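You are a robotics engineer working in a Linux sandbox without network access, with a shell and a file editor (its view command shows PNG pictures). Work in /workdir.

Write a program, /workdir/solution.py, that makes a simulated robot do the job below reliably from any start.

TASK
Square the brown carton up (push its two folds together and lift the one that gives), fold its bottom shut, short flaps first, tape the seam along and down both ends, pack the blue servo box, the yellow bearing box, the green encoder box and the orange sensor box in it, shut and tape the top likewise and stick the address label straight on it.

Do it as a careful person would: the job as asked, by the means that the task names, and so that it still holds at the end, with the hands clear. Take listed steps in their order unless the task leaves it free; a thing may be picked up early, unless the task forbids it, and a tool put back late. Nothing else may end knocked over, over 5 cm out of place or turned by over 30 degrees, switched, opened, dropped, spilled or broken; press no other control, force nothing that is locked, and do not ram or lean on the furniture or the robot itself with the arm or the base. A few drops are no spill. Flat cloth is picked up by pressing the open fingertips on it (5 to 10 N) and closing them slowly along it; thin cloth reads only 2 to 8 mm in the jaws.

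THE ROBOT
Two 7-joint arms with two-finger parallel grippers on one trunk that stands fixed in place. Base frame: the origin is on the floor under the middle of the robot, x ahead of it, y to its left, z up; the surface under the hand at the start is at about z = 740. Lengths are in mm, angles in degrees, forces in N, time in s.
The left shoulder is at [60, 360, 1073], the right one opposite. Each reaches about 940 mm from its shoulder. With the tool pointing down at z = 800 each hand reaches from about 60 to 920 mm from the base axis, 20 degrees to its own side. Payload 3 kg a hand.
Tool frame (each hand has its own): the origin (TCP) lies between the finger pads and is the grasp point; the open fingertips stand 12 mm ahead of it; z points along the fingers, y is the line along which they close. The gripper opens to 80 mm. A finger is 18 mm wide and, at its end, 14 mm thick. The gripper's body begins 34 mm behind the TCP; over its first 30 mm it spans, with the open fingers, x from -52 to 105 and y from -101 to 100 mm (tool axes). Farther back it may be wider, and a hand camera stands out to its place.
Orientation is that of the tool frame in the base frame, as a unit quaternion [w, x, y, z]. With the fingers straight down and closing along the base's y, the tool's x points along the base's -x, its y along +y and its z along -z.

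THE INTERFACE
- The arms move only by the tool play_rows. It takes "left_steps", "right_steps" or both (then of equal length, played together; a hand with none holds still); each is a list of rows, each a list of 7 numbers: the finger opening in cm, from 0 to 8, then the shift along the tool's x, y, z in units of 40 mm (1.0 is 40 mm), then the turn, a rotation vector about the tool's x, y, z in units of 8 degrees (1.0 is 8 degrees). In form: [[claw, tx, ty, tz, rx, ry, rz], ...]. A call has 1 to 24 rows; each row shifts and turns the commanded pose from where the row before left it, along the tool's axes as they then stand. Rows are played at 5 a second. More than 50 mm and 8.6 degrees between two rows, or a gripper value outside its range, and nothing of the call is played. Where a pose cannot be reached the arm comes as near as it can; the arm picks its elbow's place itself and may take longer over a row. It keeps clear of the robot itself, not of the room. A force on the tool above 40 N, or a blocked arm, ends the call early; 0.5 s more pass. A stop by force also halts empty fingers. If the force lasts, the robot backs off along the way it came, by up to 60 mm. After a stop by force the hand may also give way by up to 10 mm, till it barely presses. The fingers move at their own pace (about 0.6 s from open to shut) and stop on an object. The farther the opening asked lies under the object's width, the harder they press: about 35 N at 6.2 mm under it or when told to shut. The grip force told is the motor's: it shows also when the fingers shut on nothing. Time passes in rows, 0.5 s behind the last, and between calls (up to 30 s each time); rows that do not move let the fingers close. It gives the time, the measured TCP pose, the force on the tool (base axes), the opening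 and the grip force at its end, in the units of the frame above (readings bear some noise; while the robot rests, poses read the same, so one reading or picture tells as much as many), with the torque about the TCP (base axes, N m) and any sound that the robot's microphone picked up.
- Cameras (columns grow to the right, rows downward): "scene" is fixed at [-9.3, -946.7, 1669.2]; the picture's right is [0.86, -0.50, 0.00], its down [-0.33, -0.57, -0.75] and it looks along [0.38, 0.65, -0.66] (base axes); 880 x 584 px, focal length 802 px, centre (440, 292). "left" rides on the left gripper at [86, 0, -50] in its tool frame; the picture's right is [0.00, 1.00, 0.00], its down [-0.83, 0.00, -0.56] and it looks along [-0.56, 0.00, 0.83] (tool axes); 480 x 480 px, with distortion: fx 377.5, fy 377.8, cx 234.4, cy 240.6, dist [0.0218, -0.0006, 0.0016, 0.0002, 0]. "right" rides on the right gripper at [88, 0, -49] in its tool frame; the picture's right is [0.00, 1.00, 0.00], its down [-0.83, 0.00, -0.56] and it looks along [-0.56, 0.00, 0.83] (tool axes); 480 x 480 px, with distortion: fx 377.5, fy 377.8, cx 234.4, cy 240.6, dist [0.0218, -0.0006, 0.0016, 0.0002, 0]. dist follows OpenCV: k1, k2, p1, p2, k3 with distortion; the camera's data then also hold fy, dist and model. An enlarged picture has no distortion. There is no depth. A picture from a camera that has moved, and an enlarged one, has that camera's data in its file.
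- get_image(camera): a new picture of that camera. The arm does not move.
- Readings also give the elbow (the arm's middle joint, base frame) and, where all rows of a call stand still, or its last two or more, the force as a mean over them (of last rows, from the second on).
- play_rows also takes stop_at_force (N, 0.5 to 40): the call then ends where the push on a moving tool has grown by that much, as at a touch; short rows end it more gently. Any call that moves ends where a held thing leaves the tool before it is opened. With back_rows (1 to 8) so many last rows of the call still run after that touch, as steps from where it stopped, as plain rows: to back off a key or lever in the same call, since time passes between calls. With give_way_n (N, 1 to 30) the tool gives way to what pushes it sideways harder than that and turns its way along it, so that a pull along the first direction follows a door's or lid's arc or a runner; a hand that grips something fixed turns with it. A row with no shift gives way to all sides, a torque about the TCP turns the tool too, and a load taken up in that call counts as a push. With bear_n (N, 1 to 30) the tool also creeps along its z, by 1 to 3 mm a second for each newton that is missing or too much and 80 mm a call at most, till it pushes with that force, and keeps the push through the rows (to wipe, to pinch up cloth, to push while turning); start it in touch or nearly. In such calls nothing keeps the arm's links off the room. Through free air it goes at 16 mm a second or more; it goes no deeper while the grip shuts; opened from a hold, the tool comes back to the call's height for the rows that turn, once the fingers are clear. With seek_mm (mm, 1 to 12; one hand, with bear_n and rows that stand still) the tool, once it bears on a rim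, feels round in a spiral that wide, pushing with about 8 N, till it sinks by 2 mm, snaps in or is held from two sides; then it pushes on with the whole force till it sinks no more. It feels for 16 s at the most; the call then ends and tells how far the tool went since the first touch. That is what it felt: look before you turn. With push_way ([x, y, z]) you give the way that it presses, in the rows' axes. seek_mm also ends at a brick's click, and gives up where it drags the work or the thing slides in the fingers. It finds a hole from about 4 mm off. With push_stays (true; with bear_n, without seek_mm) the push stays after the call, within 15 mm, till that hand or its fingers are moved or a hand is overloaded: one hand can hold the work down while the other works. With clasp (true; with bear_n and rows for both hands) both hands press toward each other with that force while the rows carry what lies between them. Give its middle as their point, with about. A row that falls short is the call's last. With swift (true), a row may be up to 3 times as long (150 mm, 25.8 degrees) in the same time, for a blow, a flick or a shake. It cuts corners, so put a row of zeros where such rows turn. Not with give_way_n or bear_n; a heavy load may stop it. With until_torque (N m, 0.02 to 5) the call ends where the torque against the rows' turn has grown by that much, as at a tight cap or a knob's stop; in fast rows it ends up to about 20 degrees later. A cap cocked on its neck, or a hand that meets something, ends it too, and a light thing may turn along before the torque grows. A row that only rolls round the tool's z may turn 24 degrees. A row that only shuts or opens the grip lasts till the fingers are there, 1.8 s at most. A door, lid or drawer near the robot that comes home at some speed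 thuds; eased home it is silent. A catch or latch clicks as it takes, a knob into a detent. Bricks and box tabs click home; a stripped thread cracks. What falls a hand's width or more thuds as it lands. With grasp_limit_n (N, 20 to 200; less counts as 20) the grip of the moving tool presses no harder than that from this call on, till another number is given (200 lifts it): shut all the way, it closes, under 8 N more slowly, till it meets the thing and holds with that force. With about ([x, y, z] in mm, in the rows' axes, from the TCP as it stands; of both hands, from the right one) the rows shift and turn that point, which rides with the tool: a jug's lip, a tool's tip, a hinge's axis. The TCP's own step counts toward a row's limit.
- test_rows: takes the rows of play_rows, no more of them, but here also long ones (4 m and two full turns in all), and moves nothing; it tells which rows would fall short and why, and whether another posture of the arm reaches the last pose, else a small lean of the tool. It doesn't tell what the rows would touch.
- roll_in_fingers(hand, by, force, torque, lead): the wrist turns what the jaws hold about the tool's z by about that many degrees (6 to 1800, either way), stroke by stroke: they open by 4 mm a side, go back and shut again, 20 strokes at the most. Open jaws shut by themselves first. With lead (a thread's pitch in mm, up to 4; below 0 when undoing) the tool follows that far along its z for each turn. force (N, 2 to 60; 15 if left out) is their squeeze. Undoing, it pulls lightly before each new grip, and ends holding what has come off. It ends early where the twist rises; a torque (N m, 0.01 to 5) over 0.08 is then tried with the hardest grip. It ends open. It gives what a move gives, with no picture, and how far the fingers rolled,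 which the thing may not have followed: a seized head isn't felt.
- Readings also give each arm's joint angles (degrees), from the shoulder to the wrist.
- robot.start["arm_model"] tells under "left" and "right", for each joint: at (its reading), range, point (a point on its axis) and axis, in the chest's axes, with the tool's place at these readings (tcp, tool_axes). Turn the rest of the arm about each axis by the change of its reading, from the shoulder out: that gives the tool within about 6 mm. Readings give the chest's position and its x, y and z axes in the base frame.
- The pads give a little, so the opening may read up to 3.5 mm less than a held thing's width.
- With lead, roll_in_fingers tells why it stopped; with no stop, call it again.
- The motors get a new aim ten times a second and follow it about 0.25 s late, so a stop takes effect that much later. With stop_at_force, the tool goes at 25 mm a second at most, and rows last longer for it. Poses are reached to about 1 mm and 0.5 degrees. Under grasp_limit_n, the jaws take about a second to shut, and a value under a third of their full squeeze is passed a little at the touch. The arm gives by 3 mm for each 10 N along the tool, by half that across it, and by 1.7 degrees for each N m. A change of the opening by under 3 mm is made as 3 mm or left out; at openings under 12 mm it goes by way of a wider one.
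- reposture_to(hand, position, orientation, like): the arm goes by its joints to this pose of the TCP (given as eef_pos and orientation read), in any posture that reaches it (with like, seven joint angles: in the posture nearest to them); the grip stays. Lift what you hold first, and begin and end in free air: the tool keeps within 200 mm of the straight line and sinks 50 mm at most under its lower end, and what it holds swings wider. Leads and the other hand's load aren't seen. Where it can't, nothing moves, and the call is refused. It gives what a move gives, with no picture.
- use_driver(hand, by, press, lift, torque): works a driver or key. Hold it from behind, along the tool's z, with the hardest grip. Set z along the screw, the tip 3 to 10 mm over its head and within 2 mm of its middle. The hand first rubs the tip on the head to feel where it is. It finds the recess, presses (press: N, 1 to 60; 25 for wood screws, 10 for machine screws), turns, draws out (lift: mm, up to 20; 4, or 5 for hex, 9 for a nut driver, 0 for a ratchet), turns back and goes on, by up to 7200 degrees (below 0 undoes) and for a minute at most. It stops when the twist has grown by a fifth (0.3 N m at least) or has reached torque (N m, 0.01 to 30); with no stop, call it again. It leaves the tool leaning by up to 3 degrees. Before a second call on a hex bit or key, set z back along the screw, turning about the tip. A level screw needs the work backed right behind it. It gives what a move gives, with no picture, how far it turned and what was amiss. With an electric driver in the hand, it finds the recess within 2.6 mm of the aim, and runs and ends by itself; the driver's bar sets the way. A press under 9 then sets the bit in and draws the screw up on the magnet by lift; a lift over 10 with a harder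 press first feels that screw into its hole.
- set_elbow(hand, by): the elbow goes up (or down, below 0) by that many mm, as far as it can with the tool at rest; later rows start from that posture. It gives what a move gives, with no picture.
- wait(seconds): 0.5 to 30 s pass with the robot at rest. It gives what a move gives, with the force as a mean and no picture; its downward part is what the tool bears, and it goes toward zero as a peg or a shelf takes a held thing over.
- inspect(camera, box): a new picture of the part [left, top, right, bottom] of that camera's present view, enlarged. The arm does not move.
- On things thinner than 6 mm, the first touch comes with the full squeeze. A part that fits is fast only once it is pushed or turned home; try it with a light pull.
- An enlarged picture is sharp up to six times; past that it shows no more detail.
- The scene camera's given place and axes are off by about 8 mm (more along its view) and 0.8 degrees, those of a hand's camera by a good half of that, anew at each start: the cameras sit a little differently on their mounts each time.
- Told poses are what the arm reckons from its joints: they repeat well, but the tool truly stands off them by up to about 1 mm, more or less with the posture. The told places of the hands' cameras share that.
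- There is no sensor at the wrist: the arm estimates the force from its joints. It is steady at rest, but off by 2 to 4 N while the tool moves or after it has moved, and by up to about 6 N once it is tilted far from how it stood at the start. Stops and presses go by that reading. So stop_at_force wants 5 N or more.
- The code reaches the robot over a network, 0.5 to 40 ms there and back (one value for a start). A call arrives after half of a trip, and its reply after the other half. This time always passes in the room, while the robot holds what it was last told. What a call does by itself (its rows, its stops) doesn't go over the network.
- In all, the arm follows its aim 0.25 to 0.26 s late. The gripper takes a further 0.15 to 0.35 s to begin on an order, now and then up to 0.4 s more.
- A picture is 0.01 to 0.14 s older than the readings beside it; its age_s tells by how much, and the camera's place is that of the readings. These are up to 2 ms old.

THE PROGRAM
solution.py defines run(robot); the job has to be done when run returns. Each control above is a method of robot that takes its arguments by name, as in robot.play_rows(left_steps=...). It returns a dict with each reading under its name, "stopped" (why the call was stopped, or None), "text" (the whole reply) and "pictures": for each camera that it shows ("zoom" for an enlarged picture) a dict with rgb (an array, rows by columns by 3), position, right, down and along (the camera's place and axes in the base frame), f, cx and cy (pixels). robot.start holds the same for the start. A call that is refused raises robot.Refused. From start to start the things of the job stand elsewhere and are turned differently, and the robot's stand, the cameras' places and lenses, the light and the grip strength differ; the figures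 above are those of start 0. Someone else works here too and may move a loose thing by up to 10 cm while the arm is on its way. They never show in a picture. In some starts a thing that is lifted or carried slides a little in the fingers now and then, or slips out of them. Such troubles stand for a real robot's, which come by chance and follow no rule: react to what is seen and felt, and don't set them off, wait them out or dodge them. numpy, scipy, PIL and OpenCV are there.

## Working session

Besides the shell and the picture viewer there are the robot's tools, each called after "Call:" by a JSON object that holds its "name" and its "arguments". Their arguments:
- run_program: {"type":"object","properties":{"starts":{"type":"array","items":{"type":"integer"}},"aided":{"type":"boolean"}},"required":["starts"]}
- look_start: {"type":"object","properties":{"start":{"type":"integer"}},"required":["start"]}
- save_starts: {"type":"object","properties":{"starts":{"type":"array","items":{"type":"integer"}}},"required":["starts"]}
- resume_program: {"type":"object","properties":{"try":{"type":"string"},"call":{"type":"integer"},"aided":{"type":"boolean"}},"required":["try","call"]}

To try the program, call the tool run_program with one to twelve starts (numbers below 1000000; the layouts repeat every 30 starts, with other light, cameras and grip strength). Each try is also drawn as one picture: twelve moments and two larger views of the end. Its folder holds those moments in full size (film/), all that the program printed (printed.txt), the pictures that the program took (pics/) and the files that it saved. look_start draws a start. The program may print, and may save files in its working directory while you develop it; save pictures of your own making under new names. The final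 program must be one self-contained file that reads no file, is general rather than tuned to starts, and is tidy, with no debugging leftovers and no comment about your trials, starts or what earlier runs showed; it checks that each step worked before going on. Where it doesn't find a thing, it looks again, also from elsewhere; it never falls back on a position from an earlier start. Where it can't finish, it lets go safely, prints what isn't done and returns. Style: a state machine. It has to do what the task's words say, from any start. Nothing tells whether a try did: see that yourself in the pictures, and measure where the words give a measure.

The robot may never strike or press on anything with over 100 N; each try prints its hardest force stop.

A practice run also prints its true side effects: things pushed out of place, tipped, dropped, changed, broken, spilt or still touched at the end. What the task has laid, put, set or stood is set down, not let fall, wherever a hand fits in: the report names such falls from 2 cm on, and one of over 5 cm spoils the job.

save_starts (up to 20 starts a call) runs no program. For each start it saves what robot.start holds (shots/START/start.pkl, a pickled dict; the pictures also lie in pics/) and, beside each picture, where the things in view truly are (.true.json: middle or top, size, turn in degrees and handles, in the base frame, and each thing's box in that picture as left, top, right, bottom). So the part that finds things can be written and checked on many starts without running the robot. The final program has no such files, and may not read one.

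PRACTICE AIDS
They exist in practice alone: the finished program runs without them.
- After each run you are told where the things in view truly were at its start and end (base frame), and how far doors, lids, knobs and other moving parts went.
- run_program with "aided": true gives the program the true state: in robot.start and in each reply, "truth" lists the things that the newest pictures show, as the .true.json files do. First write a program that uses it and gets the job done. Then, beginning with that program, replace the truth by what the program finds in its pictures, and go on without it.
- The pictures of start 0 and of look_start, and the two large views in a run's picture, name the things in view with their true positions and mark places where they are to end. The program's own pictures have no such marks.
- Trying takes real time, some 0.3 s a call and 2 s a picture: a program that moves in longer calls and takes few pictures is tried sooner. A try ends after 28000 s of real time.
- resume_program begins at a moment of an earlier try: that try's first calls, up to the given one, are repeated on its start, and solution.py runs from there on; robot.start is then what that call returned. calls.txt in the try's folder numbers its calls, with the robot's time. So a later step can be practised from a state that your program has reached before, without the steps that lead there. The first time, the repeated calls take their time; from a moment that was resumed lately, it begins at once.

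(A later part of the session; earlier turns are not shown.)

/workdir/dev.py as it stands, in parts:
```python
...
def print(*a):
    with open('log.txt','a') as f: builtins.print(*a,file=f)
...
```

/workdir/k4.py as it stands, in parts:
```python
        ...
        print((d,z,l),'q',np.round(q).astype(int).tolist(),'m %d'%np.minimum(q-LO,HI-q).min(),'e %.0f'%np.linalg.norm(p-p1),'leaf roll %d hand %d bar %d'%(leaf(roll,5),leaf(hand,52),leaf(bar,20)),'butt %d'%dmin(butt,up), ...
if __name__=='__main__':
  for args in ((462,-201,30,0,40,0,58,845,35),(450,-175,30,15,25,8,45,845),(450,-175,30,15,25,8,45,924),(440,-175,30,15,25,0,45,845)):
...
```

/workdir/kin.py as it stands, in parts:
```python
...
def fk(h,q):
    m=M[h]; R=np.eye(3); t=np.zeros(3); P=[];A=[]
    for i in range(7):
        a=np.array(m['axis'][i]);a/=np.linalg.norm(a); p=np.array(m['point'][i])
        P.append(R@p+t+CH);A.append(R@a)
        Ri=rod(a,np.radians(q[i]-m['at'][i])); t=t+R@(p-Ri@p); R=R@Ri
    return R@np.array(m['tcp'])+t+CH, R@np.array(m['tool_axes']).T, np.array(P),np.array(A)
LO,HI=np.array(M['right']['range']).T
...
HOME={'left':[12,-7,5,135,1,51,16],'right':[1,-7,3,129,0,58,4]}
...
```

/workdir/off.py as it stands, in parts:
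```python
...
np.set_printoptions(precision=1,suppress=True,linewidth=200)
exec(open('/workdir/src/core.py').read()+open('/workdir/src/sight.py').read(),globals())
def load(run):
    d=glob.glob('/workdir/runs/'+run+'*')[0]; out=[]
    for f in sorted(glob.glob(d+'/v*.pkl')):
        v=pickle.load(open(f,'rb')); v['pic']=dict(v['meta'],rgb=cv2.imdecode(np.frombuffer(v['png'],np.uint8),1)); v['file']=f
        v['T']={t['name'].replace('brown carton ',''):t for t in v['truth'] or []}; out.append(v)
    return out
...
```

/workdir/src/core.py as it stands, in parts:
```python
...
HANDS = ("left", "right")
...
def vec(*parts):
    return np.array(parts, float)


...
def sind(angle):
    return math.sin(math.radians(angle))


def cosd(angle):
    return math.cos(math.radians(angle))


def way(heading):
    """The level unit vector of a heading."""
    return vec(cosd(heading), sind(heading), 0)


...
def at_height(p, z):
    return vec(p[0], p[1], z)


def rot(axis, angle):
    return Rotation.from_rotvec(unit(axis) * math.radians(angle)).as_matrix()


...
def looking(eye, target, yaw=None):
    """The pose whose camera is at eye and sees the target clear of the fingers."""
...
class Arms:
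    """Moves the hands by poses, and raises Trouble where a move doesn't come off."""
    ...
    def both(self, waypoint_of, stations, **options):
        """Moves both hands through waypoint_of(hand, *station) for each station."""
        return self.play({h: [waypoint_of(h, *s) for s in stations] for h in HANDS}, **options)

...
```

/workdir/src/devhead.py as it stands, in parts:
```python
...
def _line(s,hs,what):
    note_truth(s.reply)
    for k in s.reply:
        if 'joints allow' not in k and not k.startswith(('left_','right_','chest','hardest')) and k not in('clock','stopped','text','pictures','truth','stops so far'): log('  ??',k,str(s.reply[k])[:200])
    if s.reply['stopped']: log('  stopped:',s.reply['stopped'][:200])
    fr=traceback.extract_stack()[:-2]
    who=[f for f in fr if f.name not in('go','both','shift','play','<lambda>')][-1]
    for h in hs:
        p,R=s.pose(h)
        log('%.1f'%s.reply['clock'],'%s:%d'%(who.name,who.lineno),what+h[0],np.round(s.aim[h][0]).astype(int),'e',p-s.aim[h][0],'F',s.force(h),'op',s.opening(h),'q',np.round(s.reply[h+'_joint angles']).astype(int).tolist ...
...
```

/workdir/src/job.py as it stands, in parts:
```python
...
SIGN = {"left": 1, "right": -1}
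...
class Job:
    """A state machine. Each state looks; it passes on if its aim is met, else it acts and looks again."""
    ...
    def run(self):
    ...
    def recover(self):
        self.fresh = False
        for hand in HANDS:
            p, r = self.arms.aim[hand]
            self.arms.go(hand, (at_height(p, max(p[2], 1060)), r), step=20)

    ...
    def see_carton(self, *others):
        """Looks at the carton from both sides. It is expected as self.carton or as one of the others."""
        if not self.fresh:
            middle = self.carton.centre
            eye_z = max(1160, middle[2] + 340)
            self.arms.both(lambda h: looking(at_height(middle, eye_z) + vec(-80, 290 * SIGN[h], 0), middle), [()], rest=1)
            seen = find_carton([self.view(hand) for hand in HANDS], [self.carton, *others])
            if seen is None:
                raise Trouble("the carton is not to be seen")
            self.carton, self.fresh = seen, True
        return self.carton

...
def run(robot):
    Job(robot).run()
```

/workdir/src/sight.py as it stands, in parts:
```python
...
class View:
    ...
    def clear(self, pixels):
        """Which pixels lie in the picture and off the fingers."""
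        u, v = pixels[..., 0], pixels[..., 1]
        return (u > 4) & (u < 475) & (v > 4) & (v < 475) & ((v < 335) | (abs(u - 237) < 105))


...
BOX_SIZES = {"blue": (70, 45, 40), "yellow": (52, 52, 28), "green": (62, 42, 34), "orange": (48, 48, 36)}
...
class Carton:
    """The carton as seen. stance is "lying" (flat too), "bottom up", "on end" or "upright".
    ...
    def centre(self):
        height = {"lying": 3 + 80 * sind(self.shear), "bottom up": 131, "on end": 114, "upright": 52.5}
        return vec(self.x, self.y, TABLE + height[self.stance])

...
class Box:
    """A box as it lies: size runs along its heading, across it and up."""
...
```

```bash
cd /workdir && sed -n '18,200p' runs/051_start1/log.txt | grep -v '^  ??\|CARTON' | cut -c1-150
```

```text
== slide_flat bottom t=36 heard: 
40.0 see_carton:411 l [ 375   -7 1127] e [-0.2 -0.4 -0.4] F [-0.9  1.3 -2.1] op 80.0 q [26, -20, 20, 133, 14, 57, -36]
40.0 see_carton:411 r [ 375 -403 1127] e [-0.1 -0.   0.6] F [-1.   1.2 -0.2] op 80.0 q [18, -50, -25, 150, -9, 74, -72]
43.2 slide_flat:440 r [ 406 -191  792] e [ 0.  -0.1  0.7] F [0.8 0.7 0. ] op 80.0 q [18, 13, 6, 157, -8, 10, 53]
  stopped: stopped in row 3 (right hand): the force on the tool passed its limit at 40 N (the readings are from after the stop); the commanded pose is
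44.6 slide_flat:441 r [ 405 -191  765] e [0. 0. 0.] F [-0.2  0.   0.6] op 80.0 q [21, 18, 3, 156, -10, 6, 55]
45.3 recover:391 l [ 375   -7 1127] e [-0.3 -0.4 -0.4] F [-0.1  0.5 -1.3] op 80.0 q [26, -20, 20, 133, 14, 57, -36]
48.9 recover:391 r [ 405 -191 1060] e [-0.6 -0.9  0.7] F [-2.3 -0.3 -0.6] op 80.0 q [17, -29, 9, 149, 5, 60, 43]
== slide_flat bottom t=49 heard: 
52.2 see_carton:411 l [ 351    7 1127] e [-0.9 -0.6 -0.3] F [-0.2  0.  -1.6] op 80.0 q [27, -25, 20, 137, 16, 58, -36]
52.2 see_carton:411 r [ 351 -390 1127] e [ 0.2 -0.9  0.5] F [-1.7 -0.2 -1.3] op 80.0 q [27, -60, -30, 153, -16, 78, -62]
55.6 slide_flat:440 r [ 406 -191  792] e [-0.8 -0.6  0.1] F [-1.6  0.  -0.1] op 80.0 q [29, 13, -2, 158, 3, 10, 46]
  stopped: stopped in row 3 (right hand): the force on the tool passed its limit at 40 N (the readings are from after the stop); the commanded pose is
57.0 slide_flat:441 r [ 404 -192  765] e [0. 0. 0.] F [-2.6  0.4 -0.2] op 80.0 q [30, 18, -2, 156, 6, 5, 43]
57.7 recover:391 l [ 351    7 1127] e [-0.8 -0.4 -0.4] F [-0.6  0.2 -0.7] op 80.0 q [27, -25, 20, 137, 16, 58, -36]
61.2 recover:391 r [ 404 -192 1060] e [ 0.5  0.8 -1.1] F [-1.1 -0.2 -0.5] op 80.0 q [32, -28, -5, 149, -3, 59, 50]
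== slide_flat bottom t=61 heard: 
64.6 see_carton:411 l [ 351    7 1127] e [-0.7 -0.6 -0.4] F [-1.8  0.9 -0.6] op 80.0 q [27, -25, 20, 137, 16, 58, -36]
64.6 see_carton:411 r [ 351 -390 1127] e [ 1.4  0.4 -1.4] F [-1.1  0.2  0. ] op 80.0 q [39, -66, -38, 152, -25, 82, -53]
67.8 slide_flat:440 r [ 406 -191  792] e [ 0.   0.3 -1.2] F [-1.   1.1  0. ] op 80.0 q [48, 14, -16, 156, 22, 11, 32]
69.0 slide_flat:441 r [ 406 -191  762] e [-0.2  1.1  3.4] F [-2.8  0.5 14.5] op 80.0 q [45, 20, -12, 154, 30, 8, 25]
71.1 slide_flat:442 r [ 430 -205  762] e [-1.1  1.8  3.5] F [-6.8  0.9 16.3] op 80.0 q [38, 20, -10, 152, 22, 8, 7]
72.2 slide_flat:443 r [ 430 -205  862] e [-0.4  0.7 -1.6] F [ 0.   1.6 -0.5] op 80.0 q [47, 1, -24, 156, 1, 23, 22]
== slide_flat bottom t=72 heard: 
75.0 see_carton:411 l [ 375   -7 1127] e [-1.3 -0.7 -1.1] F [-2.9  1.4 -0.2] op 80.0 q [26, -20, 20, 133, 14, 57, -36]
75.0 see_carton:411 r [ 375 -403 1127] e [ 0.7  0.6 -0.9] F [0.9 0.6 0.3] op 80.0 q [37, -60, -39, 150, -24, 79, -58]
== square bottom t=75 heard: 
77.0 square:473 l [438  10 844] e [-2.9 -2.5 -0.7] F [-2.1 -0.5  1.1] op 60.0 q [26, 18, 17, 134, -10, 29, -42]
77.0 square:473 r [ 419 -412  845] e [-0.5 -0.6 -0.6] F [ 0.3 -1.2 -1.8] op 60.0 q [66, -3, -76, 162, -31, 21, -69]
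78.9 square:474 l [437  -2 754] e [-2.  -0.4 -1.3] F [-0.9  1.9  0. ] op 60.0 q [31, 32, 11, 130, -18, 19, -36]
78.9 square:474 r [ 420 -404  755] e [ 0.1  0.7 -1.5] F [-0.7  0.4 -1.1] op 60.0 q [26, 23, -23, 159, 19, 2, -101]
80.0 square:475 l [437 -17 754] e [ 0.2 11.2 -1.6] F [-0.5 28.8  3.4] op 60.0 q [32, 33, 10, 129, -18, 21, -35]
80.0 square:475 r [ 420 -395  755] e [-0.7 -7.5 -1.5] F [ -0.7 -25.2   1.8] op 60.0 q [27, 23, -23, 159, 19, 2, -101]
82.3 square:478 l [437 -11 754] e [-0.4  6.2 -1.7] F [-0.5 15.5  0.7] op 60.0 q [31, 33, 10, 129, -18, 20, -35]
82.3 square:478 r [ 420 -389  804] e [-0.2 -4.5 -1.2] F [ -2.  -15.6   3.9] op 60.1 q [52, 14, -49, 162, 11, 10, -94]
  stopped: stopped in row 8 (left hand): the force on the tool passed its limit at 40 N (the readings are from after the stop); the commanded pose is 
84.4 square:478 l [435 -27 752] e [0. 0. 0.] F [-0.7  4.7 -0.1] op 60.0 q [33, 34, 11, 126, -18, 22, -34]
84.4 square:478 r [ 421 -389  853] e [0. 0. 0.] F [ 0.7 -3.7  0.3] op 60.0 q [103, 11, -101, 162, -11, 22, -76]
88.1 recover:391 l [ 435  -27 1060] e [ 0.  -1.1 -0.5] F [-0.1  0.5 -1. ] op 60.0 q [26, -1, 21, 121, 0, 60, -46]
90.8 recover:391 r [ 421 -389 1060] e [ 0.3 -1.5 -0.9] F [ 0.6 -0.3 -0.2] op 60.0 q [136, 43, -137, 152, 14, 62, -104]
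== square bottom t=91 heard: thud
93.1 see_carton:411 l [ 374   -5 1127] e [ 0.2 -1.2 -1. ] F [-0.8  0.8 -0.5] op 60.0 q [26, -20, 20, 133, 14, 57, -36]
93.1 see_carton:411 r [ 374 -402 1127] e [ 0.  -1.1 -1.3] F [-1.4  2.1 -0.3] op 60.0 q [125, 53, -150, 148, 34, 86, -115]
95.3 square:473 l [438  12 844] e [-0.1 -1.5 -1.1] F [-0.5  0.7 -0.4] op 60.0 q [26, 18, 16, 134, -10, 28, -43]
95.3 square:473 r [ 413 -406  877] e [ 0.  -0.5 -1.4] F [ 0.1 -0.2  0.8] op 60.0 q [108, 26, -102, 162, 38, 30, -116]
97.0 square:474 l [437   0 754] e [ 0.7 -2.1 -0.9] F [-1.5  0.8 -0.6] op 60.0 q [31, 32, 11, 130, -17, 19, -37]
97.0 square:474 r [ 413 -398  787] e [ 0.1 -0.9 -1.3] F [ 0.9  1.8 -0.4] op 60.0 q [56, 21, -46, 159, 45, 11, -119]
98.2 square:475 l [436 -12 754] e [ 1.4  7.3 -1.2] F [-0.9 23.   3.2] op 60.1 q [31, 33, 11, 129, -17, 20, -37]
98.2 square:475 r [ 414 -390  787] e [-0.8 -7.5 -0.2] F [  0.  -19.    4.8] op 60.0 q [57, 21, -46, 160, 44, 11, -118]
99.3 square:478 l [436  -9 754] e [ 1.3  4.4 -1.2] F [-1.2 18.3  1.8] op 60.1 q [31, 33, 11, 129, -17, 20, -37]
99.3 square:478 r [ 414 -387  804] e [-0.4 -5.8  0. ] F [  0.4 -16.9   6. ] op 60.0 q [68, 19, -58, 161, 38, 14, -112]
103.8 square:478 l [432 -89 756] e [ 0.8 -1.2 -1. ] F [-0.5  3.6 -2.1] op 60.0 q [25, 40, 21, 123, -12, 10, -41]
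103.8 square:478 r [ 417 -334  913] e [ 0.4 -1.8 -0.3] F [ 1.4 -2.7  0.2] op 60.0 q [118, 57, -86, 153, 19, 51, -82]
106.2 square:483 l [ 450  130 1050] e [ 0.1 -0.9 -1.1] F [-0.9  0.2 -2.5] op 60.0 q [-11, -21, 36, 142, 32, 55, -88]
109.3 square:489 r [ 422 -248  865] e [ 0.6 -2.4  3.1] F [-0.1 -6.9 16.6] op 60.0 q [116, 58, -76, 143, 22, 57, -73]
121.2 square:491 r [ 416 -356  916] e [ 0.2 -0.9 -0.9] F [ 1.3 -1.4  0.3] op 60.0 q [117, 57, -88, 155, 18, 48, -83]
122.1 square:492 r [ 415 -371  976] e [-0.2 -0.5 -1.1] F [ 1.2 -1.4  0. ] op 60.0 q [123, 59, -99, 156, 14, 54, -89]
== square bottom t=122 heard: 
124.8 see_carton:411 l [ 368  -46 1140] e [ 0.4 -0.9 -1.4] F [-1.1  0.4 -0.8] op 60.0 q [-6, -27, 50, 130, 35, 58, -47]
124.8 see_carton:411 r [ 368 -437 1140] e [ 0.3 -2.5 -1.7] F [-0.6  2.4  0. ] op 60.0 q [120, 49, -154, 146, 34, 89, -121]
== stand_bottom_up bottom t=125 heard: 
131.0 clasp_and_turn:519 l [ 433 -104  856] e [ 0.4 -1.4 -0.7] F [-1.9  1.2 -4.3] op 60.0 q [-6, 47, 42, 125, 106, 57, -9]
131.0 clasp_and_turn:519 r [ 415 -390  856] e [-0.6 -0.7 -0.6] F [ 1.3  2.4 -1.1] op 60.0 q [102, -41, -141, 138, 42, 79, 8]
132.7 clasp_and_turn:520 l [ 431 -126  856] e [ 1.7  3.4 -0.4] F [-2.5 12.  -1.8] op 60.1 q [-4, 48, 42, 123, 107, 56, -9]
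132.7 clasp_and_turn:520 r [ 417 -368  856] e [ 0.2 -5.3 -0.6] F [ 2.2 -7.5  0. ] op 60.0 q [102, -41, -139, 139, 44, 77, 8]
142.4 clasp_and_turn:522 l [473 -94 898] e [ 1.   2.5 -1.2] F [-1.8 10.8 -3.7] op 60.0 q [-15, 46, 50, 124, 104, 52, 85]
142.4 clasp_and_turn:522 r [ 473 -336  898] e [-1.  -6.5 -0.3] F [ 1.2 -7.1 -2.2] op 60.0 q [114, -35, -141, 134, 53, 82, 101]
144.3 clasp_and_turn:523 l [473 -94 869] e [ 1.9  2.6 -0.3] F [-2.  10.9 -0.7] op 60.0 q [-14, 50, 48, 122, 103, 52, 83]
144.3 clasp_and_turn:523 r [ 473 -336  869] e [-0.3 -6.4  0.9] F [ 2.3 -6.2  2.2] op 59.7 q [117, -39, -144, 132, 52, 80, 99]
145.8 clasp_and_turn:524 l [473 -72 869] e [ 0.1 -1.9 -0.1] F [-1.8 -0.5 -5.5] op 60.0 q [-16, 49, 48, 124, 102, 53, 83]
145.8 clasp_and_turn:524 r [ 473 -358  869] e [-0.7 -2.2  0.1] F [ 1.8  2.9 -3.8] op 60.0 q [116, -40, -145, 130, 50, 83, 100]
147.0 clasp_and_turn:525 l [473 -48 999] e [-0.3 -1.8 -1. ] F [-3.2  0.1 -4.8] op 60.0 q [-30, 27, 61, 134, 105, 56, 97]
147.0 clasp_and_turn:525 r [ 473 -382  999] e [-0.7 -2.1 -0.4] F [ 3.   3.4 -1.6] op 60.0 q [108, -19, -139, 134, 56, 97, 108]
== stand_bottom_up bottom t=147 heard: 
148.2 see_carton:411 l [ 458  -44 1032] e [0. 0. 0.] F [-2.2  1.5 -5.1] op 60.0 q [-52, 5, 88, 141, 126, 51, 119]
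148.2 see_carton:411 r [ 461 -387 1022] e [0. 0. 0.] F [ 0.2  4.  -2. ] op 60.0 q [122, -4, -155, 142, 66, 98, 119]
149.1 recover:391 l [ 458  -44 1060] e [-0.7 -0.2 -0.7] F [-2.3  0.6 -6.3] op 60.0 q [-65, 14, 103, 140, 122, 42, 118]
149.9 recover:391 r [ 461 -387 1029] e [0. 0. 0.] F [ 1.4  4.1 -1.8] op 60.0 q [121, -3, -155, 142, 66, 99, 119]
```

View /workdir/runs/051_start1/film.png

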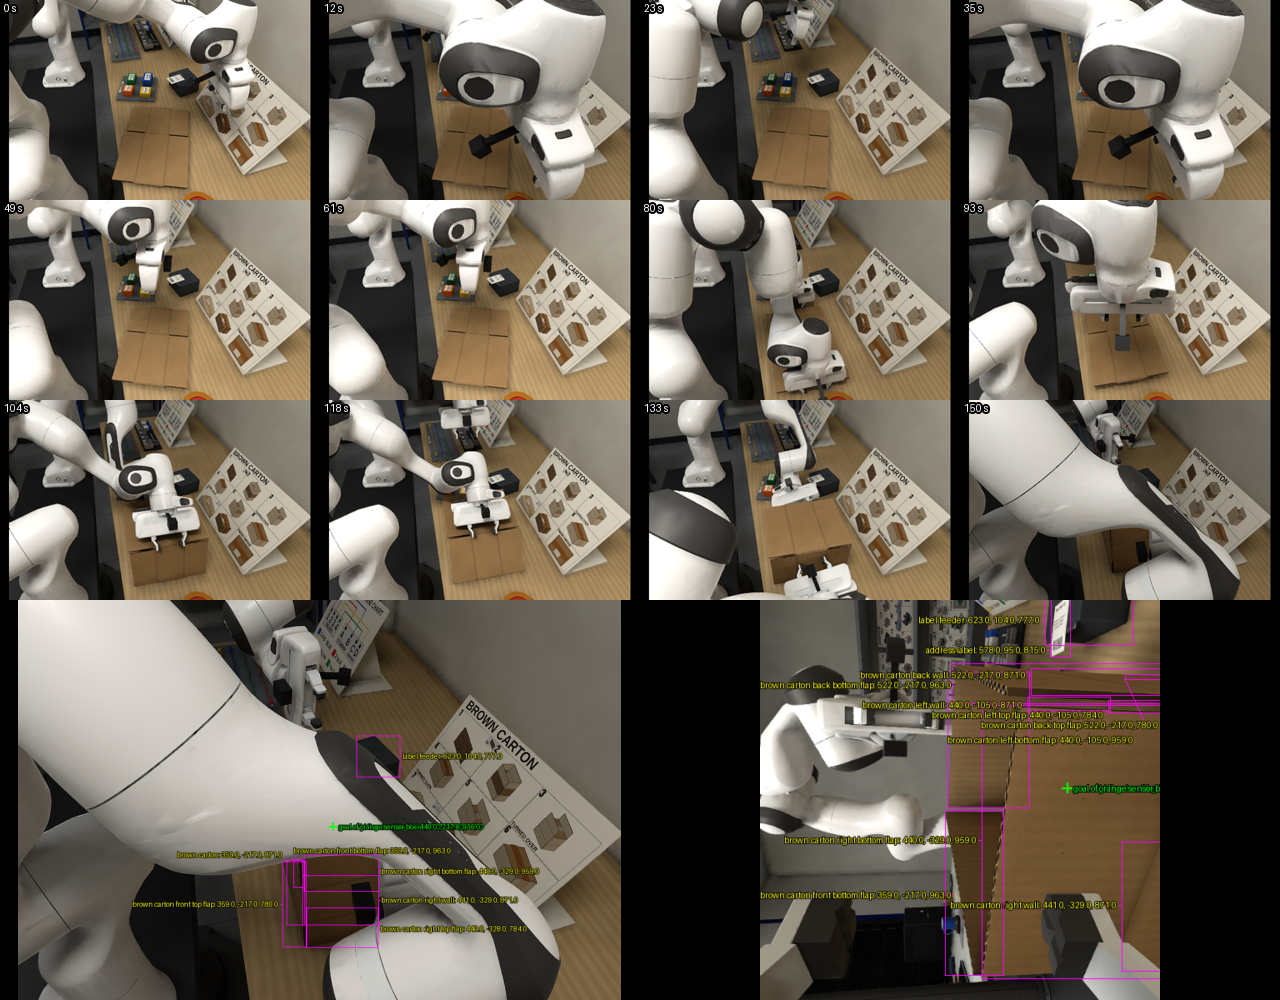

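```bash
cd /workdir && cat > dry.py <<'E'
# offline stand-in for the robot: kinematics only
import kin, pickle, sys, numpy as np
from scipy.spatial.transform import Rotation as Rot
from kin import fk,LO,HI
PAR=dict(w=np.ones(7),scale=300,lim=0.0,pull=0.0,damp=1e-4,ref=None)
def step_ik(h,p,R,q):
    for k in range(12):
        p1,R1,P,A=fk(h,q); e=np.r_[(p-p1)/PAR['scale'],Rot.from_matrix(R@R1.T).as_rotvec()]
        if k and np.linalg.norm(e)<1e-4: break
        J=np.r_[np.cross(A,p1-P).T/PAR['scale'],A.T]; W=np.diag(1/PAR['w'])
        Ji=W@J.T@np.linalg.inv(J@W@J.T+PAR['damp']*np.eye(6)); dq=Ji@e
        if k==0:
            g=-((q-(LO+HI)/2)/((HI-LO)/2))**PAR.get('pow',1)*PAR['lim']-np.radians(q-(PAR['ref'] if PAR['ref'] is not None else kin.HOME[h]))*PAR['pull']
            dq+=(np.eye(7)-Ji@J)@g
        dq*=min(1,.3/np.abs(dq).max()); q=np.clip(q+np.degrees(dq),LO,HI)
    return q
def near_ik(h,p,R,like):
    best=None; rng=np.random.default_rng(0); like=np.array(like,float)
    for t in range(6):
        q=np.clip(like+(t>0)*rng.normal(0,1,7)*[20,20,20,10,80,30,60],LO+2,HI-2)
        for k in range(150):
            p1,R1,P,A=fk(h,q); e=np.r_[(p-p1)/300,Rot.from_matrix(R@R1.T).as_rotvec()]
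            J=np.r_[np.cross(A,p1-P).T/300,A.T]; Ji=J.T@np.linalg.inv(J@J.T+1e-4*np.eye(6))
            dq=Ji@e+(k<140)*(np.eye(7)-Ji@J)@np.radians(like-q)*.2; dq*=min(1,.3/np.abs(dq).max()); q=np.clip(q+np.degrees(dq),LO,HI)
            if np.abs(dq).max()<1e-4: break
        if np.linalg.norm(e)<5e-3 and (best is None or np.linalg.norm(q-like)<np.linalg.norm(best-like)-.5): best=q
        if t==0 and best is not None and np.linalg.norm(best-like)<60: break
    return best
class Dry:
    class Refused(Exception): pass
    def __init__(s,start=1):
        st=pickle.load(open(f'/workdir/shots/{start}/start.pkl','rb')); s.q={h:np.array(st[h+'_joint angles'],float) for h in('left','right')}
        s.cmd={h:fk(h,s.q[h])[:2] for h in s.q}; s.t=0; s.op={h:80 for h in s.q}; s.trace=[]; s.start=s.reply()
    def reply(s):
        r=dict(clock=s.t,stopped=None)
        for h in s.q:
            p,R=fk(h,s.q[h])[:2]; x,y,z,w=Rot.from_matrix(R).as_quat()
            r.update({h+'_eef_pos':p,h+'_orientation':[w,x,y,z],h+'_wrist_force':[0,0,0],h+'_wrist_torque':[0,0,0],h+'_opening':s.op[h],h+'_joint angles':s.q[h].copy()})
        return r
    def note(s): s.trace.append({h:s.q[h].copy() for h in s.q})
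    def play_rows(s,**k):
        rows={h:k[h+'_steps'] for h in s.q if h+'_steps' in k}
        for i in range(len(next(iter(rows.values())))):
            for h in rows:
                r=np.array(rows[h][i]); p,R=s.cmd[h]; s.op[h]=r[0]*10
                for f in (.5,1):
                    p2,R2=p+R@r[1:4]*40*f,R@Rot.from_rotvec(np.radians(r[4:]*8*f)).as_matrix(); s.q[h]=step_ik(h,p2,R2,s.q[h])
                s.cmd[h]=(p2,R2)
            s.t+=.2; s.note()
        s.t+=.5; return s.reply()
    def reposture_to(s,hand,position,orientation,like):
        w,x,y,z=orientation; p,R=np.array(position),Rot.from_quat([x,y,z,w]).as_matrix(); q=near_ik(hand,p,R,like)
        if q is None: raise s.Refused('no posture')
        q0=s.q[hand]; n=int(np.abs(q-q0).max()/8)+1
        for i in range(1,n+1): s.q[hand]=q0+(q-q0)*i/n; s.note()
        s.cmd[hand]=(p,R); s.t+=1+n*.15; return s.reply()
    def wait(s,seconds): s.t+=seconds; return s.reply()
E
cat > t2.py <<'E'
import dry,re,numpy as np
from dry import *
exec(open('src/core.py').read())
log=[l for l in open('runs/051_start1/log.txt') if re.match(r'\d',l)]
Q=lambda t,h: np.array(eval([l for l in log if l.startswith(t) and ' %s ['%h in l or l.startswith(t) and ' S%s ['%h in l][0].split(' q ')[1]),float)
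segs=[]
for h in 'lr':
    L=[l for l in log if re.search(r' S?%s \['%h,l)]
    for a,b in zip(L,L[1:]):
        if re.search(r'see_carton|recover|slide_flat|:47[34]|look|park',b) and ' S' not in b[:25]: segs.append(({'l':'left','r':'right'}[h],np.array(eval(a.split(' q ')[1]),float),np.array(eval(b.split(' q ')[1]),float),float(b.split()[0])))
def err(show=False):
    E=[]
    for h,qa,qb,t in segs:
        if t>147: continue
        p0,R0=fk(h,qa)[:2]; p1,R1=fk(h,qb)[:2]; rv=Rot.from_matrix(R0.T@R1).as_rotvec(); n=2*int(max(1,np.linalg.norm(p1-p0)/45,np.degrees(np.linalg.norm(rv))/8)); q=qa
        for i in range(1,n+1): q=step_ik(h,p0+(p1-p0)*i/n,R0@Rot.from_rotvec(rv*i/n).as_matrix(),q)
        E.append(np.abs(q-qb).max())
        if show and E[-1]>6: print(t,h,qa,'->',qb,np.round(q))
    return np.mean(E),np.median(E),len(E)
print(err())
for k,vals in (('lim',(.005,.02)),('pull',(.003,.01))):
    for v in vals: PAR[k]=v; print(k,v,err())
    PAR[k]=0
np.set_printoptions(precision=0,suppress=True); err(True); print(LO,HI)
E
python3 t2.py
```

```text
(np.float64(1.3602381638521512), np.float64(0.48906436469071046), 44)
lim 0.005 (np.float64(1.1612144881124336), np.float64(0.32353625168039635), 44)
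lim 0.02 (np.float64(1.7255225742109632), np.float64(0.9873852400747518), 44)
pull 0.003 (np.float64(1.1534997023793492), np.float64(0.43698436125530726), 44)
pull 0.01 (np.float64(1.7138156099019775), np.float64(0.7447260594161289), 44)
93.1 right [ 136.   43. -137.  152.   14.   62. -104.] -> [ 125.   53. -150.  148.   34.   86. -115.] [ 138.   48. -159.  149.   27.   81. -107.]
124.8 right [123.  59. -99. 156.  14.  54. -89.] -> [ 120.   49. -154.  146.   34.   89. -121.] [ 129.   46. -160.  147.   30.   85. -116.]
[-164.  -99. -164.    6. -164.  -33. -209.] [164.  99. 164. 174. 164. 179. 119.]
```

```bash
cd /workdir
cat > dryrun.py <<'E'
import dry,sys,traceback,builtins
from dry import *
PAR['lim']=.005
np.set_printoptions(precision=0,suppress=True,linewidth=200)
exec(open('src/core.py').read()+open('src/sight.py').read()+open('src/job.py').read())
LEAF=[(733,-203,-94),(737,-201,-96),(721,-183,-98),(725,-206,-74),(743,-173,-73),(732,-191,-84),(735,-181,-80),(720,-189,-85),(756,-238,-101)]
def seg(a,b,n,r): return [np.r_[a+(b-a)*t,r] for t in np.linspace(0,1,n)]
def body(h,q,op):
    p,R,P,A=fk(h,q); T=lambda *v:p+R@vec(*v)
    arm=seg(P[1],P[3],5,62)+seg(P[3]-50*A[3],P[3]+50*A[3],2,60)+seg(P[3],P[5],7,55)+seg(P[5]-55*A[5],P[5]+55*A[5],3,52)+seg(T(0,0,-150),T(0,0,-245),3,48)
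    hand=[x for z in(-54,-88) for x in seg(T(0,-80,z),T(0,80,z),7,21)]+seg(T(100,-8,-55),T(100,8,-55),2,19)+seg(T(-36,0,-72),T(-36,0,-82),2,17)
    fing=[x for s in(-1,1) for x in seg(T(0,s*(op/2+7),3),T(0,s*(op/2+12),-30),3,9)]
    return np.array(arm),np.array(hand),np.array(fing)
def boxd(S,c,R,half):
    d=np.abs((S[:,:3]-c)@R)-half; return (np.linalg.norm(np.maximum(d,0),axis=1)+np.minimum(d.max(1),0)-S[:,3]).min()
def leaf(S):
    out=[]
    for x,y,yaw in LEAF:
        u=way(yaw); w=np.cross(Z,u); e=Z*cosd(30)+w*sind(30); out.append(boxd(S,vec(x,y,740)-102*w+e*153,np.column_stack([u,e,np.cross(u,e)]),vec(210,153,1)))
    return min(out)
def cartond(S,c):
    if c.stance=='lying': return boxd(S,c.centre,rot(Z,c.heading),vec(110+80*abs(cosd(c.shear)),131,c.centre[2]-740))
    if c.stance=='on end': return boxd(S,c.centre+way(c.heading)*39,rot(Z,c.heading),vec(92,84,114))
    up=51+81*max(cosd(f) for f in c.flaps); lo=c.centre[2]-740
    return boxd(S,c.centre+Z*(up-lo)/2,rot(Z,c.heading),vec(114,84,(up+lo)/2))
robot=Dry(int(sys.argv[2]) if len(sys.argv)>2 else 1); job=Job(robot); ONLY=sys.argv[1].split(',') if len(sys.argv)>1 and sys.argv[1] else None
job.carton=Carton('lying',400,-190,-110,2); STATE=['']
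def report(hs,what,carton):
    tr=robot.trace[:]; robot.trace.clear()
    if ONLY and STATE[0] not in ONLY or not tr: return
    who=[f for f in traceback.extract_stack()[:-2] if f.name not in('go','both','shift','play','<lambda>','glide')][-1]
    for h in hs:
        o=[k for k in HANDS if k!=h][0]; m={}
        for t in tr[::2]+tr[-1:]:
            a,b,f=body(h,t[h],robot.op[h]); S=np.r_[a,b,f]; O=np.concatenate(body(o,t[o],robot.op[o])); AB=np.r_[a[5:],b]
            v=dict(lim=np.minimum(t[h]-LO,HI-t[h]).min(),arms=(np.linalg.norm(S[:,None,:3]-O[None,:,:3],axis=2)-S[:,None,3]-O[None,:,3]).min(),leaf=leaf(S),gun=boxd(AB,vec(470,-515,769),np.eye(3),vec(150,75,29)),board=boxd(AB,vec(385,135,765),np.eye(3),vec(105,120,25)),feed=boxd(AB,vec(595,120,778),np.eye(3),vec(95,100,38)),table=(AB[:,2]-AB[:,3]).min()-740,carton=cartond(S,carton))
            for k in v: m[k]=min(m.get(k,1e9),v[k])
        e=np.linalg.norm(fk(h,robot.q[h])[0]-job.arms.aim[h][0]); q=robot.q[h]
        lim=dict(lim=10,arms=30,leaf=20,gun=15,board=15,feed=15,table=15,carton=25)
        bad=' '.join('%s=%d'%(k,m[k]) for k in m if m[k]<lim[k] and (k!='carton' or what=='S' or who.name in('see_carton','look','park')))+(' ERR %.0f'%e if e>2 else '')+(' DRIFT' if abs(q[2])>62 else '')
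        if bad or ONLY: builtins.print('  %s:%d'%(who.name,who.lineno),what+h[0],job.arms.aim[h][0],'q',np.round(q).astype(int).tolist(),bad)
_p,_s=Arms.play,Arms.settle
def play(s,paths,*a,**k): r=_p(s,paths,*a,**k); report(paths,'',job.carton); return r
def settle(s,h,*a,**k): _s(s,h,*a,**k); report([h],'S',job.carton)
Arms.play,Arms.settle=play,settle
Job.view=lambda s,h:None
def enter(s,st):
    if st!=STATE[0]: builtins.print('==',st,'t=%d'%robot.t)
    STATE[0]=st
Job.enter=enter
mount_errors=lambda v:({h:np.zeros(6) for h in HANDS},999)
find_carton=lambda v,g:g[0]
find_gun=lambda v:(vec(345,-535,769),5)
SL=dict(blue=(-45,47),green=(-45,-37),orange=(49,-37),yellow=(49,48)); BY=-92
find_box=lambda v,n:Box(vec(385,135,749+BOX_SIZES[n][2]/2)+way(BY)*SL[n][0]+way(BY+90)*SL[n][1],BY,BOX_SIZES[n])
find_label=lambda v:(vec(555,110,815),0)
if __name__=='__main__':
    import os
    if os.path.exists('dry_extra.py'): exec(open('dry_extra.py').read())
    job.run(); print('t=%d'%robot.t)
E
python3 - <<'P'
import re
s=open('/workdir/src/job.py').read()
s=s.replace('''            self.arms.both(lambda h: looking(at_height(middle, eye_z) + vec(-80, 290 * SIGN[h], 0), middle), [()], rest=1)
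''','''            for hand in HANDS:
                self.arms.settle(hand, looking(at_height(middle, eye_z) + vec(-70, 290, 0) * SIGN[hand], middle))
''')
open('/workdir/src/job.py','w').write(s)
P
time python3 dryrun.py
```

```text
== calibrate t=0
  look:399 r [ 484.  114. 1076.] q [23, 16, 23, 100, 15, 65, 110] lim=9
== slide_flat t=34
== square t=51
  square:475 l [430.  -3. 754.] q [38, 31, 5, 131, -9, 18, -39] board=-2 feed=-9
  square:475 r [ 430. -406.  755.] q [10, 21, -18, 156, -29, 3, -69] gun=6
  square:476 l [430. -17. 754.] q [39, 32, 6, 129, -9, 19, -38] board=0 feed=9
  square:476 r [ 430. -396.  755.] q [12, 21, -18, 157, -28, 3, -67] gun=6
  square:479 l [430. -12. 754.] q [38, 32, 6, 130, -9, 19, -38] board=0 feed=11
  square:479 r [ 430. -390.  804.] q [10, 9, -16, 159, -27, 12, -70] gun=12
  square:479 l [430. -91. 756.] q [31, 38, 17, 124, -4, 9, -43] board=-22 feed=13
  square:484 l [ 450.  130. 1050.] q [-1, -20, 27, 142, 27, 53, -81] board=-14
== stand_bottom_up t=84
  clasp_and_turn:520 r [ 432. -388.  856.] q [1, 40, -34, 129, 68, 115, -10] gun=6
  clasp_and_turn:521 r [ 432. -366.  856.] q [2, 39, -32, 132, 69, 113, -9] gun=6
  clasp_and_turn:523 l [473. -94. 898.] q [16, 32, 17, 126, 116, 71, 91] feed=5
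  clasp_and_turn:523 r [ 473. -336.  898.] q [6, 33, -32, 131, 74, 112, 89] gun=6
  clasp_and_turn:524 l [473. -94. 869.] q [16, 37, 17, 124, 116, 72, 89] board=0 feed=5
  clasp_and_turn:524 r [ 473. -336.  869.] q [4, 37, -30, 129, 75, 112, 86] gun=-5
  clasp_and_turn:525 l [473. -72. 869.] q [14, 35, 16, 126, 114, 73, 89] board=-16 feed=-14
  clasp_and_turn:525 r [ 473. -358.  869.] q [2, 38, -30, 127, 73, 113, 86] gun=-27
  clasp_and_turn:526 l [473. -48. 999.] q [11, 14, 18, 135, 113, 72, 102] feed=-1
  see_carton:412 Sl [ 393.  -20. 1187.] q [36, -19, 9, 125, 13, 60, -37] carton=22
  see_carton:412 Sr [ 487. -410. 1187.] q [15, -21, -24, 122, 7, 84, -112] carton=23
== fold_short_flaps t=115
== steer t=137
== fold_long_flaps t=151
== tape t=167
  take_gun:685 r [ 380. -532.  814.] q [-6, 8, -12, 160, 64, 6, -86] lim=9
  take_gun:686 r [ 380. -532.  769.] q [-12, 19, -5, 152, 92, 5, -113] gun=3
  take_gun:688 r [ 380. -532. 1069.] q [-21, -39, -10, 157, -1, 53, -33] lim=6 gun=3
  roll:709 r [ 479. -161. 1130.] q [-29, 3, 29, 125, 64, 105, 22] arms=1
  run_gun:724 l [ 380. -223.  962.] q [44, 28, 20, 98, -11, 56, 100] arms=-2
  run_gun:726 l [ 419. -126.  954.] q [30, 13, 22, 136, -14, 0, 6] arms=8
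  put_gun:693 r [ 380. -532.  799.] q [-27, 11, 9, 159, 68, 2, -91] lim=9
  put_gun:694 r [ 380. -532.  770.] q [-33, 20, 16, 152, 90, -1, -113] gun=3
  put_gun:696 r [ 380. -532. 1020.] q [-31, -34, 1, 162, 9, 44, -41] lim=7 gun=3
== stand_upright t=243
  clasp_and_turn:520 l [412. -69. 884.] q [-35, 99, 62, 145, -28, -33, -201] lim=0 board=1 ERR 34 DRIFT
  clasp_and_turn:520 r [ 532. -262.  884.] q [-68, 99, 77, 100, -17, 97, -209] lim=0 leaf=-35 ERR 4 DRIFT
  clasp_and_turn:521 l [423. -88. 884.] q [-31, 99, 64, 142, -27, -33, -198] lim=0 board=0 ERR 35 DRIFT
  clasp_and_turn:521 r [ 521. -243.  884.] q [-69, 99, 77, 104, -17, 93, -209] lim=0 leaf=-34 gun=13 ERR 3 DRIFT
  clasp_and_turn:523 l [ 417. -113.  890.] q [-4, 61, 38, 129, -59, -33, -209] lim=0 board=-16 ERR 75
  clasp_and_turn:523 r [ 417. -297.  890.] q [-152, 99, 48, 158, -67, 71, -209] lim=0 leaf=-23 gun=-42 table=-8 ERR 157
  clasp_and_turn:524 l [ 417. -113.  878.] q [-3, 62, 37, 128, -59, -33, -209] lim=0 board=-28 ERR 78
  clasp_and_turn:524 r [ 417. -297.  878.] q [-153, 99, 46, 158, -68, 72, -209] lim=0 gun=-35 table=-21 ERR 162
  clasp_and_turn:525 l [417. -91. 878.] q [-7, 62, 37, 130, -62, -33, -209] lim=0 board=-28 ERR 77
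  clasp_and_turn:525 r [ 417. -319.  878.] q [-155, 99, 48, 157, -66, 76, -209] lim=0 gun=-29 table=-21 ERR 166
  clasp_and_turn:526 l [ 417.  -68. 1008.] q [-28, 53, 59, 139, -65, -33, -209] lim=0 board=14 ERR 20
  clasp_and_turn:526 r [ 417. -342. 1008.] q [-144, 99, 72, 159, -51, 73, -209] lim=0 gun=-37 ERR 134 DRIFT
  see_carton:412 Sl [ 383.  -10. 1170.] q [37, -21, 8, 130, 13, 57, -37] lim=4 carton=16
  see_carton:412 Sr [ 477. -400. 1170.] q [17, -24, -25, 126, 6, 81, -110] lim=4 gun=-53 table=-98 carton=18
  clasp_and_turn:520 l [454. -91. 877.] q [137, -99, -109, 131, -13, 8, -209] lim=0 board=9 feed=-11 ERR 16 DRIFT
  clasp_and_turn:520 r [ 454. -319.  877.] q [74, -98, -113, 136, -21, 66, -209] lim=0 gun=0 DRIFT
  clasp_and_turn:521 l [ 454. -113.  877.] q [141, -99, -108, 128, -12, 7, -209] lim=0 board=11 feed=-6 ERR 19 DRIFT
  clasp_and_turn:521 r [ 454. -297.  877.] q [76, -98, -113, 138, -22, 62, -208] lim=0 gun=-1 DRIFT
  clasp_and_turn:523 l [ 417. -113.  829.] q [164, -75, -141, 123, -63, -33, -209] lim=0 board=-76 feed=-31 table=-34 ERR 92 DRIFT
  clasp_and_turn:523 r [ 417. -297.  829.] q [24, -99, -140, 154, -71, 73, -209] lim=0 gun=-44 table=-68 ERR 174 DRIFT
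  clasp_and_turn:524 l [ 417. -113.  816.] q [164, -77, -141, 122, -64, -33, -209] lim=0 board=-74 feed=-37 table=-46 ERR 91 DRIFT
  clasp_and_turn:524 r [ 417. -297.  816.] q [23, -99, -142, 153, -72, 74, -209] lim=0 gun=8 table=-80 ERR 180 DRIFT
  clasp_and_turn:525 l [417. -91. 816.] q [164, -76, -142, 124, -66, -33, -209] lim=0 board=-74 feed=-37 table=-46 ERR 75 DRIFT
  clasp_and_turn:525 r [ 417. -319.  816.] q [21, -99, -139, 152, -70, 78, -209] lim=0 gun=-4 table=-80 ERR 184 DRIFT
  clasp_and_turn:526 l [417. -68. 946.] q [161, -56, -132, 137, -65, -33, -209] lim=0 board=-50 feed=0 table=0 ERR 48 DRIFT
  clasp_and_turn:526 r [ 417. -342.  946.] q [29, -99, -119, 158, -57, 76, -209] lim=0 gun=-10 table=-39 ERR 153 DRIFT
  see_carton:412 Sl [ 393.   -9. 1133.] q [36, -18, 9, 132, 13, 54, -38] lim=3
  see_carton:412 Sr [ 487. -401. 1133.] q [15, -21, -23, 130, 5, 75, -111] lim=5 gun=-2
== spread_long_flaps t=297
== pack t=312
  pack_box:761 l [431.  84. 837.] q [102, 37, -52, 130, 164, -6, 75] lim=0
  pack_box:762 l [431.  84. 777.] q [99, 47, -46, 128, 164, 0, 82] lim=0 board=8
  pack_box:764 l [431.  84. 837.] q [103, 37, -51, 130, 160, -6, 80] lim=0 board=8
  pack_box:769 l [ 440. -166.  980.] q [71, 69, 37, 22, 99, -33, 102] lim=0 arms=15 ERR 314
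  pack_box:770 l [ 440. -166.  778.] q [65, 90, 45, 24, 100, -33, 105] lim=0 arms=-19 table=-9 ERR 233
  pack_box:772 l [ 440. -166.  990.] q [71, 70, 43, 22, 101, -33, 104] lim=0 arms=-20 table=-1 ERR 325
  look:399 l [ 440. -248. 1044.] q [56, 63, 46, 48, 85, -33, 119] lim=0 ERR 178
  look:399 l [ 420.  140. 1018.] q [15, 99, -18, 6, 164, -33, 119] lim=0 arms=-76 leaf=-37 feed=-30 table=-44 carton=-130 ERR 515
  pack_box:761 l [350. 181. 839.] q [53, 99, 2, 6, 164, -33, 116] lim=0 leaf=-43 feed=-36 table=-61 ERR 472
  pack_box:762 l [350. 181. 779.] q [164, 98, 98, 6, 164, -33, 92] lim=0 table=-61 ERR 1154 DRIFT
  pack_box:764 l [350. 181. 839.] q [164, 56, 91, 6, 134, -33, -209] lim=0 ERR 1221 DRIFT
  pack_box:769 l [ 440. -166.  980.] q [164, 49, 91, 6, 130, -33, -209] lim=0 ERR 1326 DRIFT
  pack_box:770 l [ 440. -166.  802.] q [164, 42, 93, 6, 122, -33, -209] lim=0 ERR 1408 DRIFT
  pack_box:772 l [ 440. -166.  990.] q [164, 43, 90, 6, 119, -33, -209] lim=0 ERR 1307 DRIFT
  look:399 l [ 440. -248. 1044.] q [164, 42, 90, 6, 119, -33, -209] lim=0 ERR 1316 DRIFT
  park:403 l [ 400.  450. 1120.] q [164, 20, 107, 6, 139, -33, -209] lim=0 ERR 1007 DRIFT
  park:404 Sl [ 400.  450. 1120.] q [0, -38, -12, 146, -8, 72, -8] lim=4
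  pack_box:762 r [346.  87. 781.] q [35, 46, 31, 101, -36, 77, -3] board=12
  pack_box:764 r [346.  87. 841.] q [34, 39, 33, 103, -33, 81, -6] board=12
== steer t=421
  see_carton:412 Sl [ 393.   -9. 1133.] q [36, -18, 9, 132, 13, 54, -38] arms=14
== fold_short_flaps t=437
== fold_long_flaps t=482
== tape t=501
  take_gun:685 r [ 380. -532.  814.] q [-6, 8, -12, 160, 64, 6, -86] lim=9
  take_gun:686 r [ 380. -532.  769.] q [-12, 19, -5, 152, 92, 5, -113] gun=3
  take_gun:688 r [ 380. -532. 1069.] q [-21, -39, -10, 157, -1, 53, -33] lim=6 gun=3
  roll:709 r [ 479. -161. 1051.] q [-27, 11, 29, 127, 61, 98, 15] arms=1
  run_gun:724 l [ 380. -223.  884.] q [48, 34, 15, 100, -11, 47, 100] arms=-2
  run_gun:726 l [ 419. -126.  875.] q [44, 25, 0, 128, -59, -9, 46] arms=8
  run_gun:735 l [366. -41. 996.] q [-74, 14, 119, 151, -41, 5, 24]  DRIFT
  put_gun:693 r [ 380. -532.  799.] q [-27, 11, 10, 159, 68, 2, -91] lim=9
  put_gun:694 r [ 380. -532.  770.] q [-33, 20, 16, 152, 89, -2, -113] gun=3
  put_gun:696 r [ 380. -532. 1020.] q [-31, -34, 1, 162, 9, 44, -41] lim=7 gun=3
== label t=578
  label:791 r [524. 110. 828.] q [35, 37, 16, 111, -99, 42, 40] board=-6
  label:793 r [494. 110. 915.] q [34, 24, 20, 118, -89, 42, 33] board=-6
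  label:805 r [ 455. -239.  920.] q [33, -11, -15, 165, 17, 7, -120] lim=9
t=621
real	0m12.455s
user	0m12.562s
sys	0m0.060s
```

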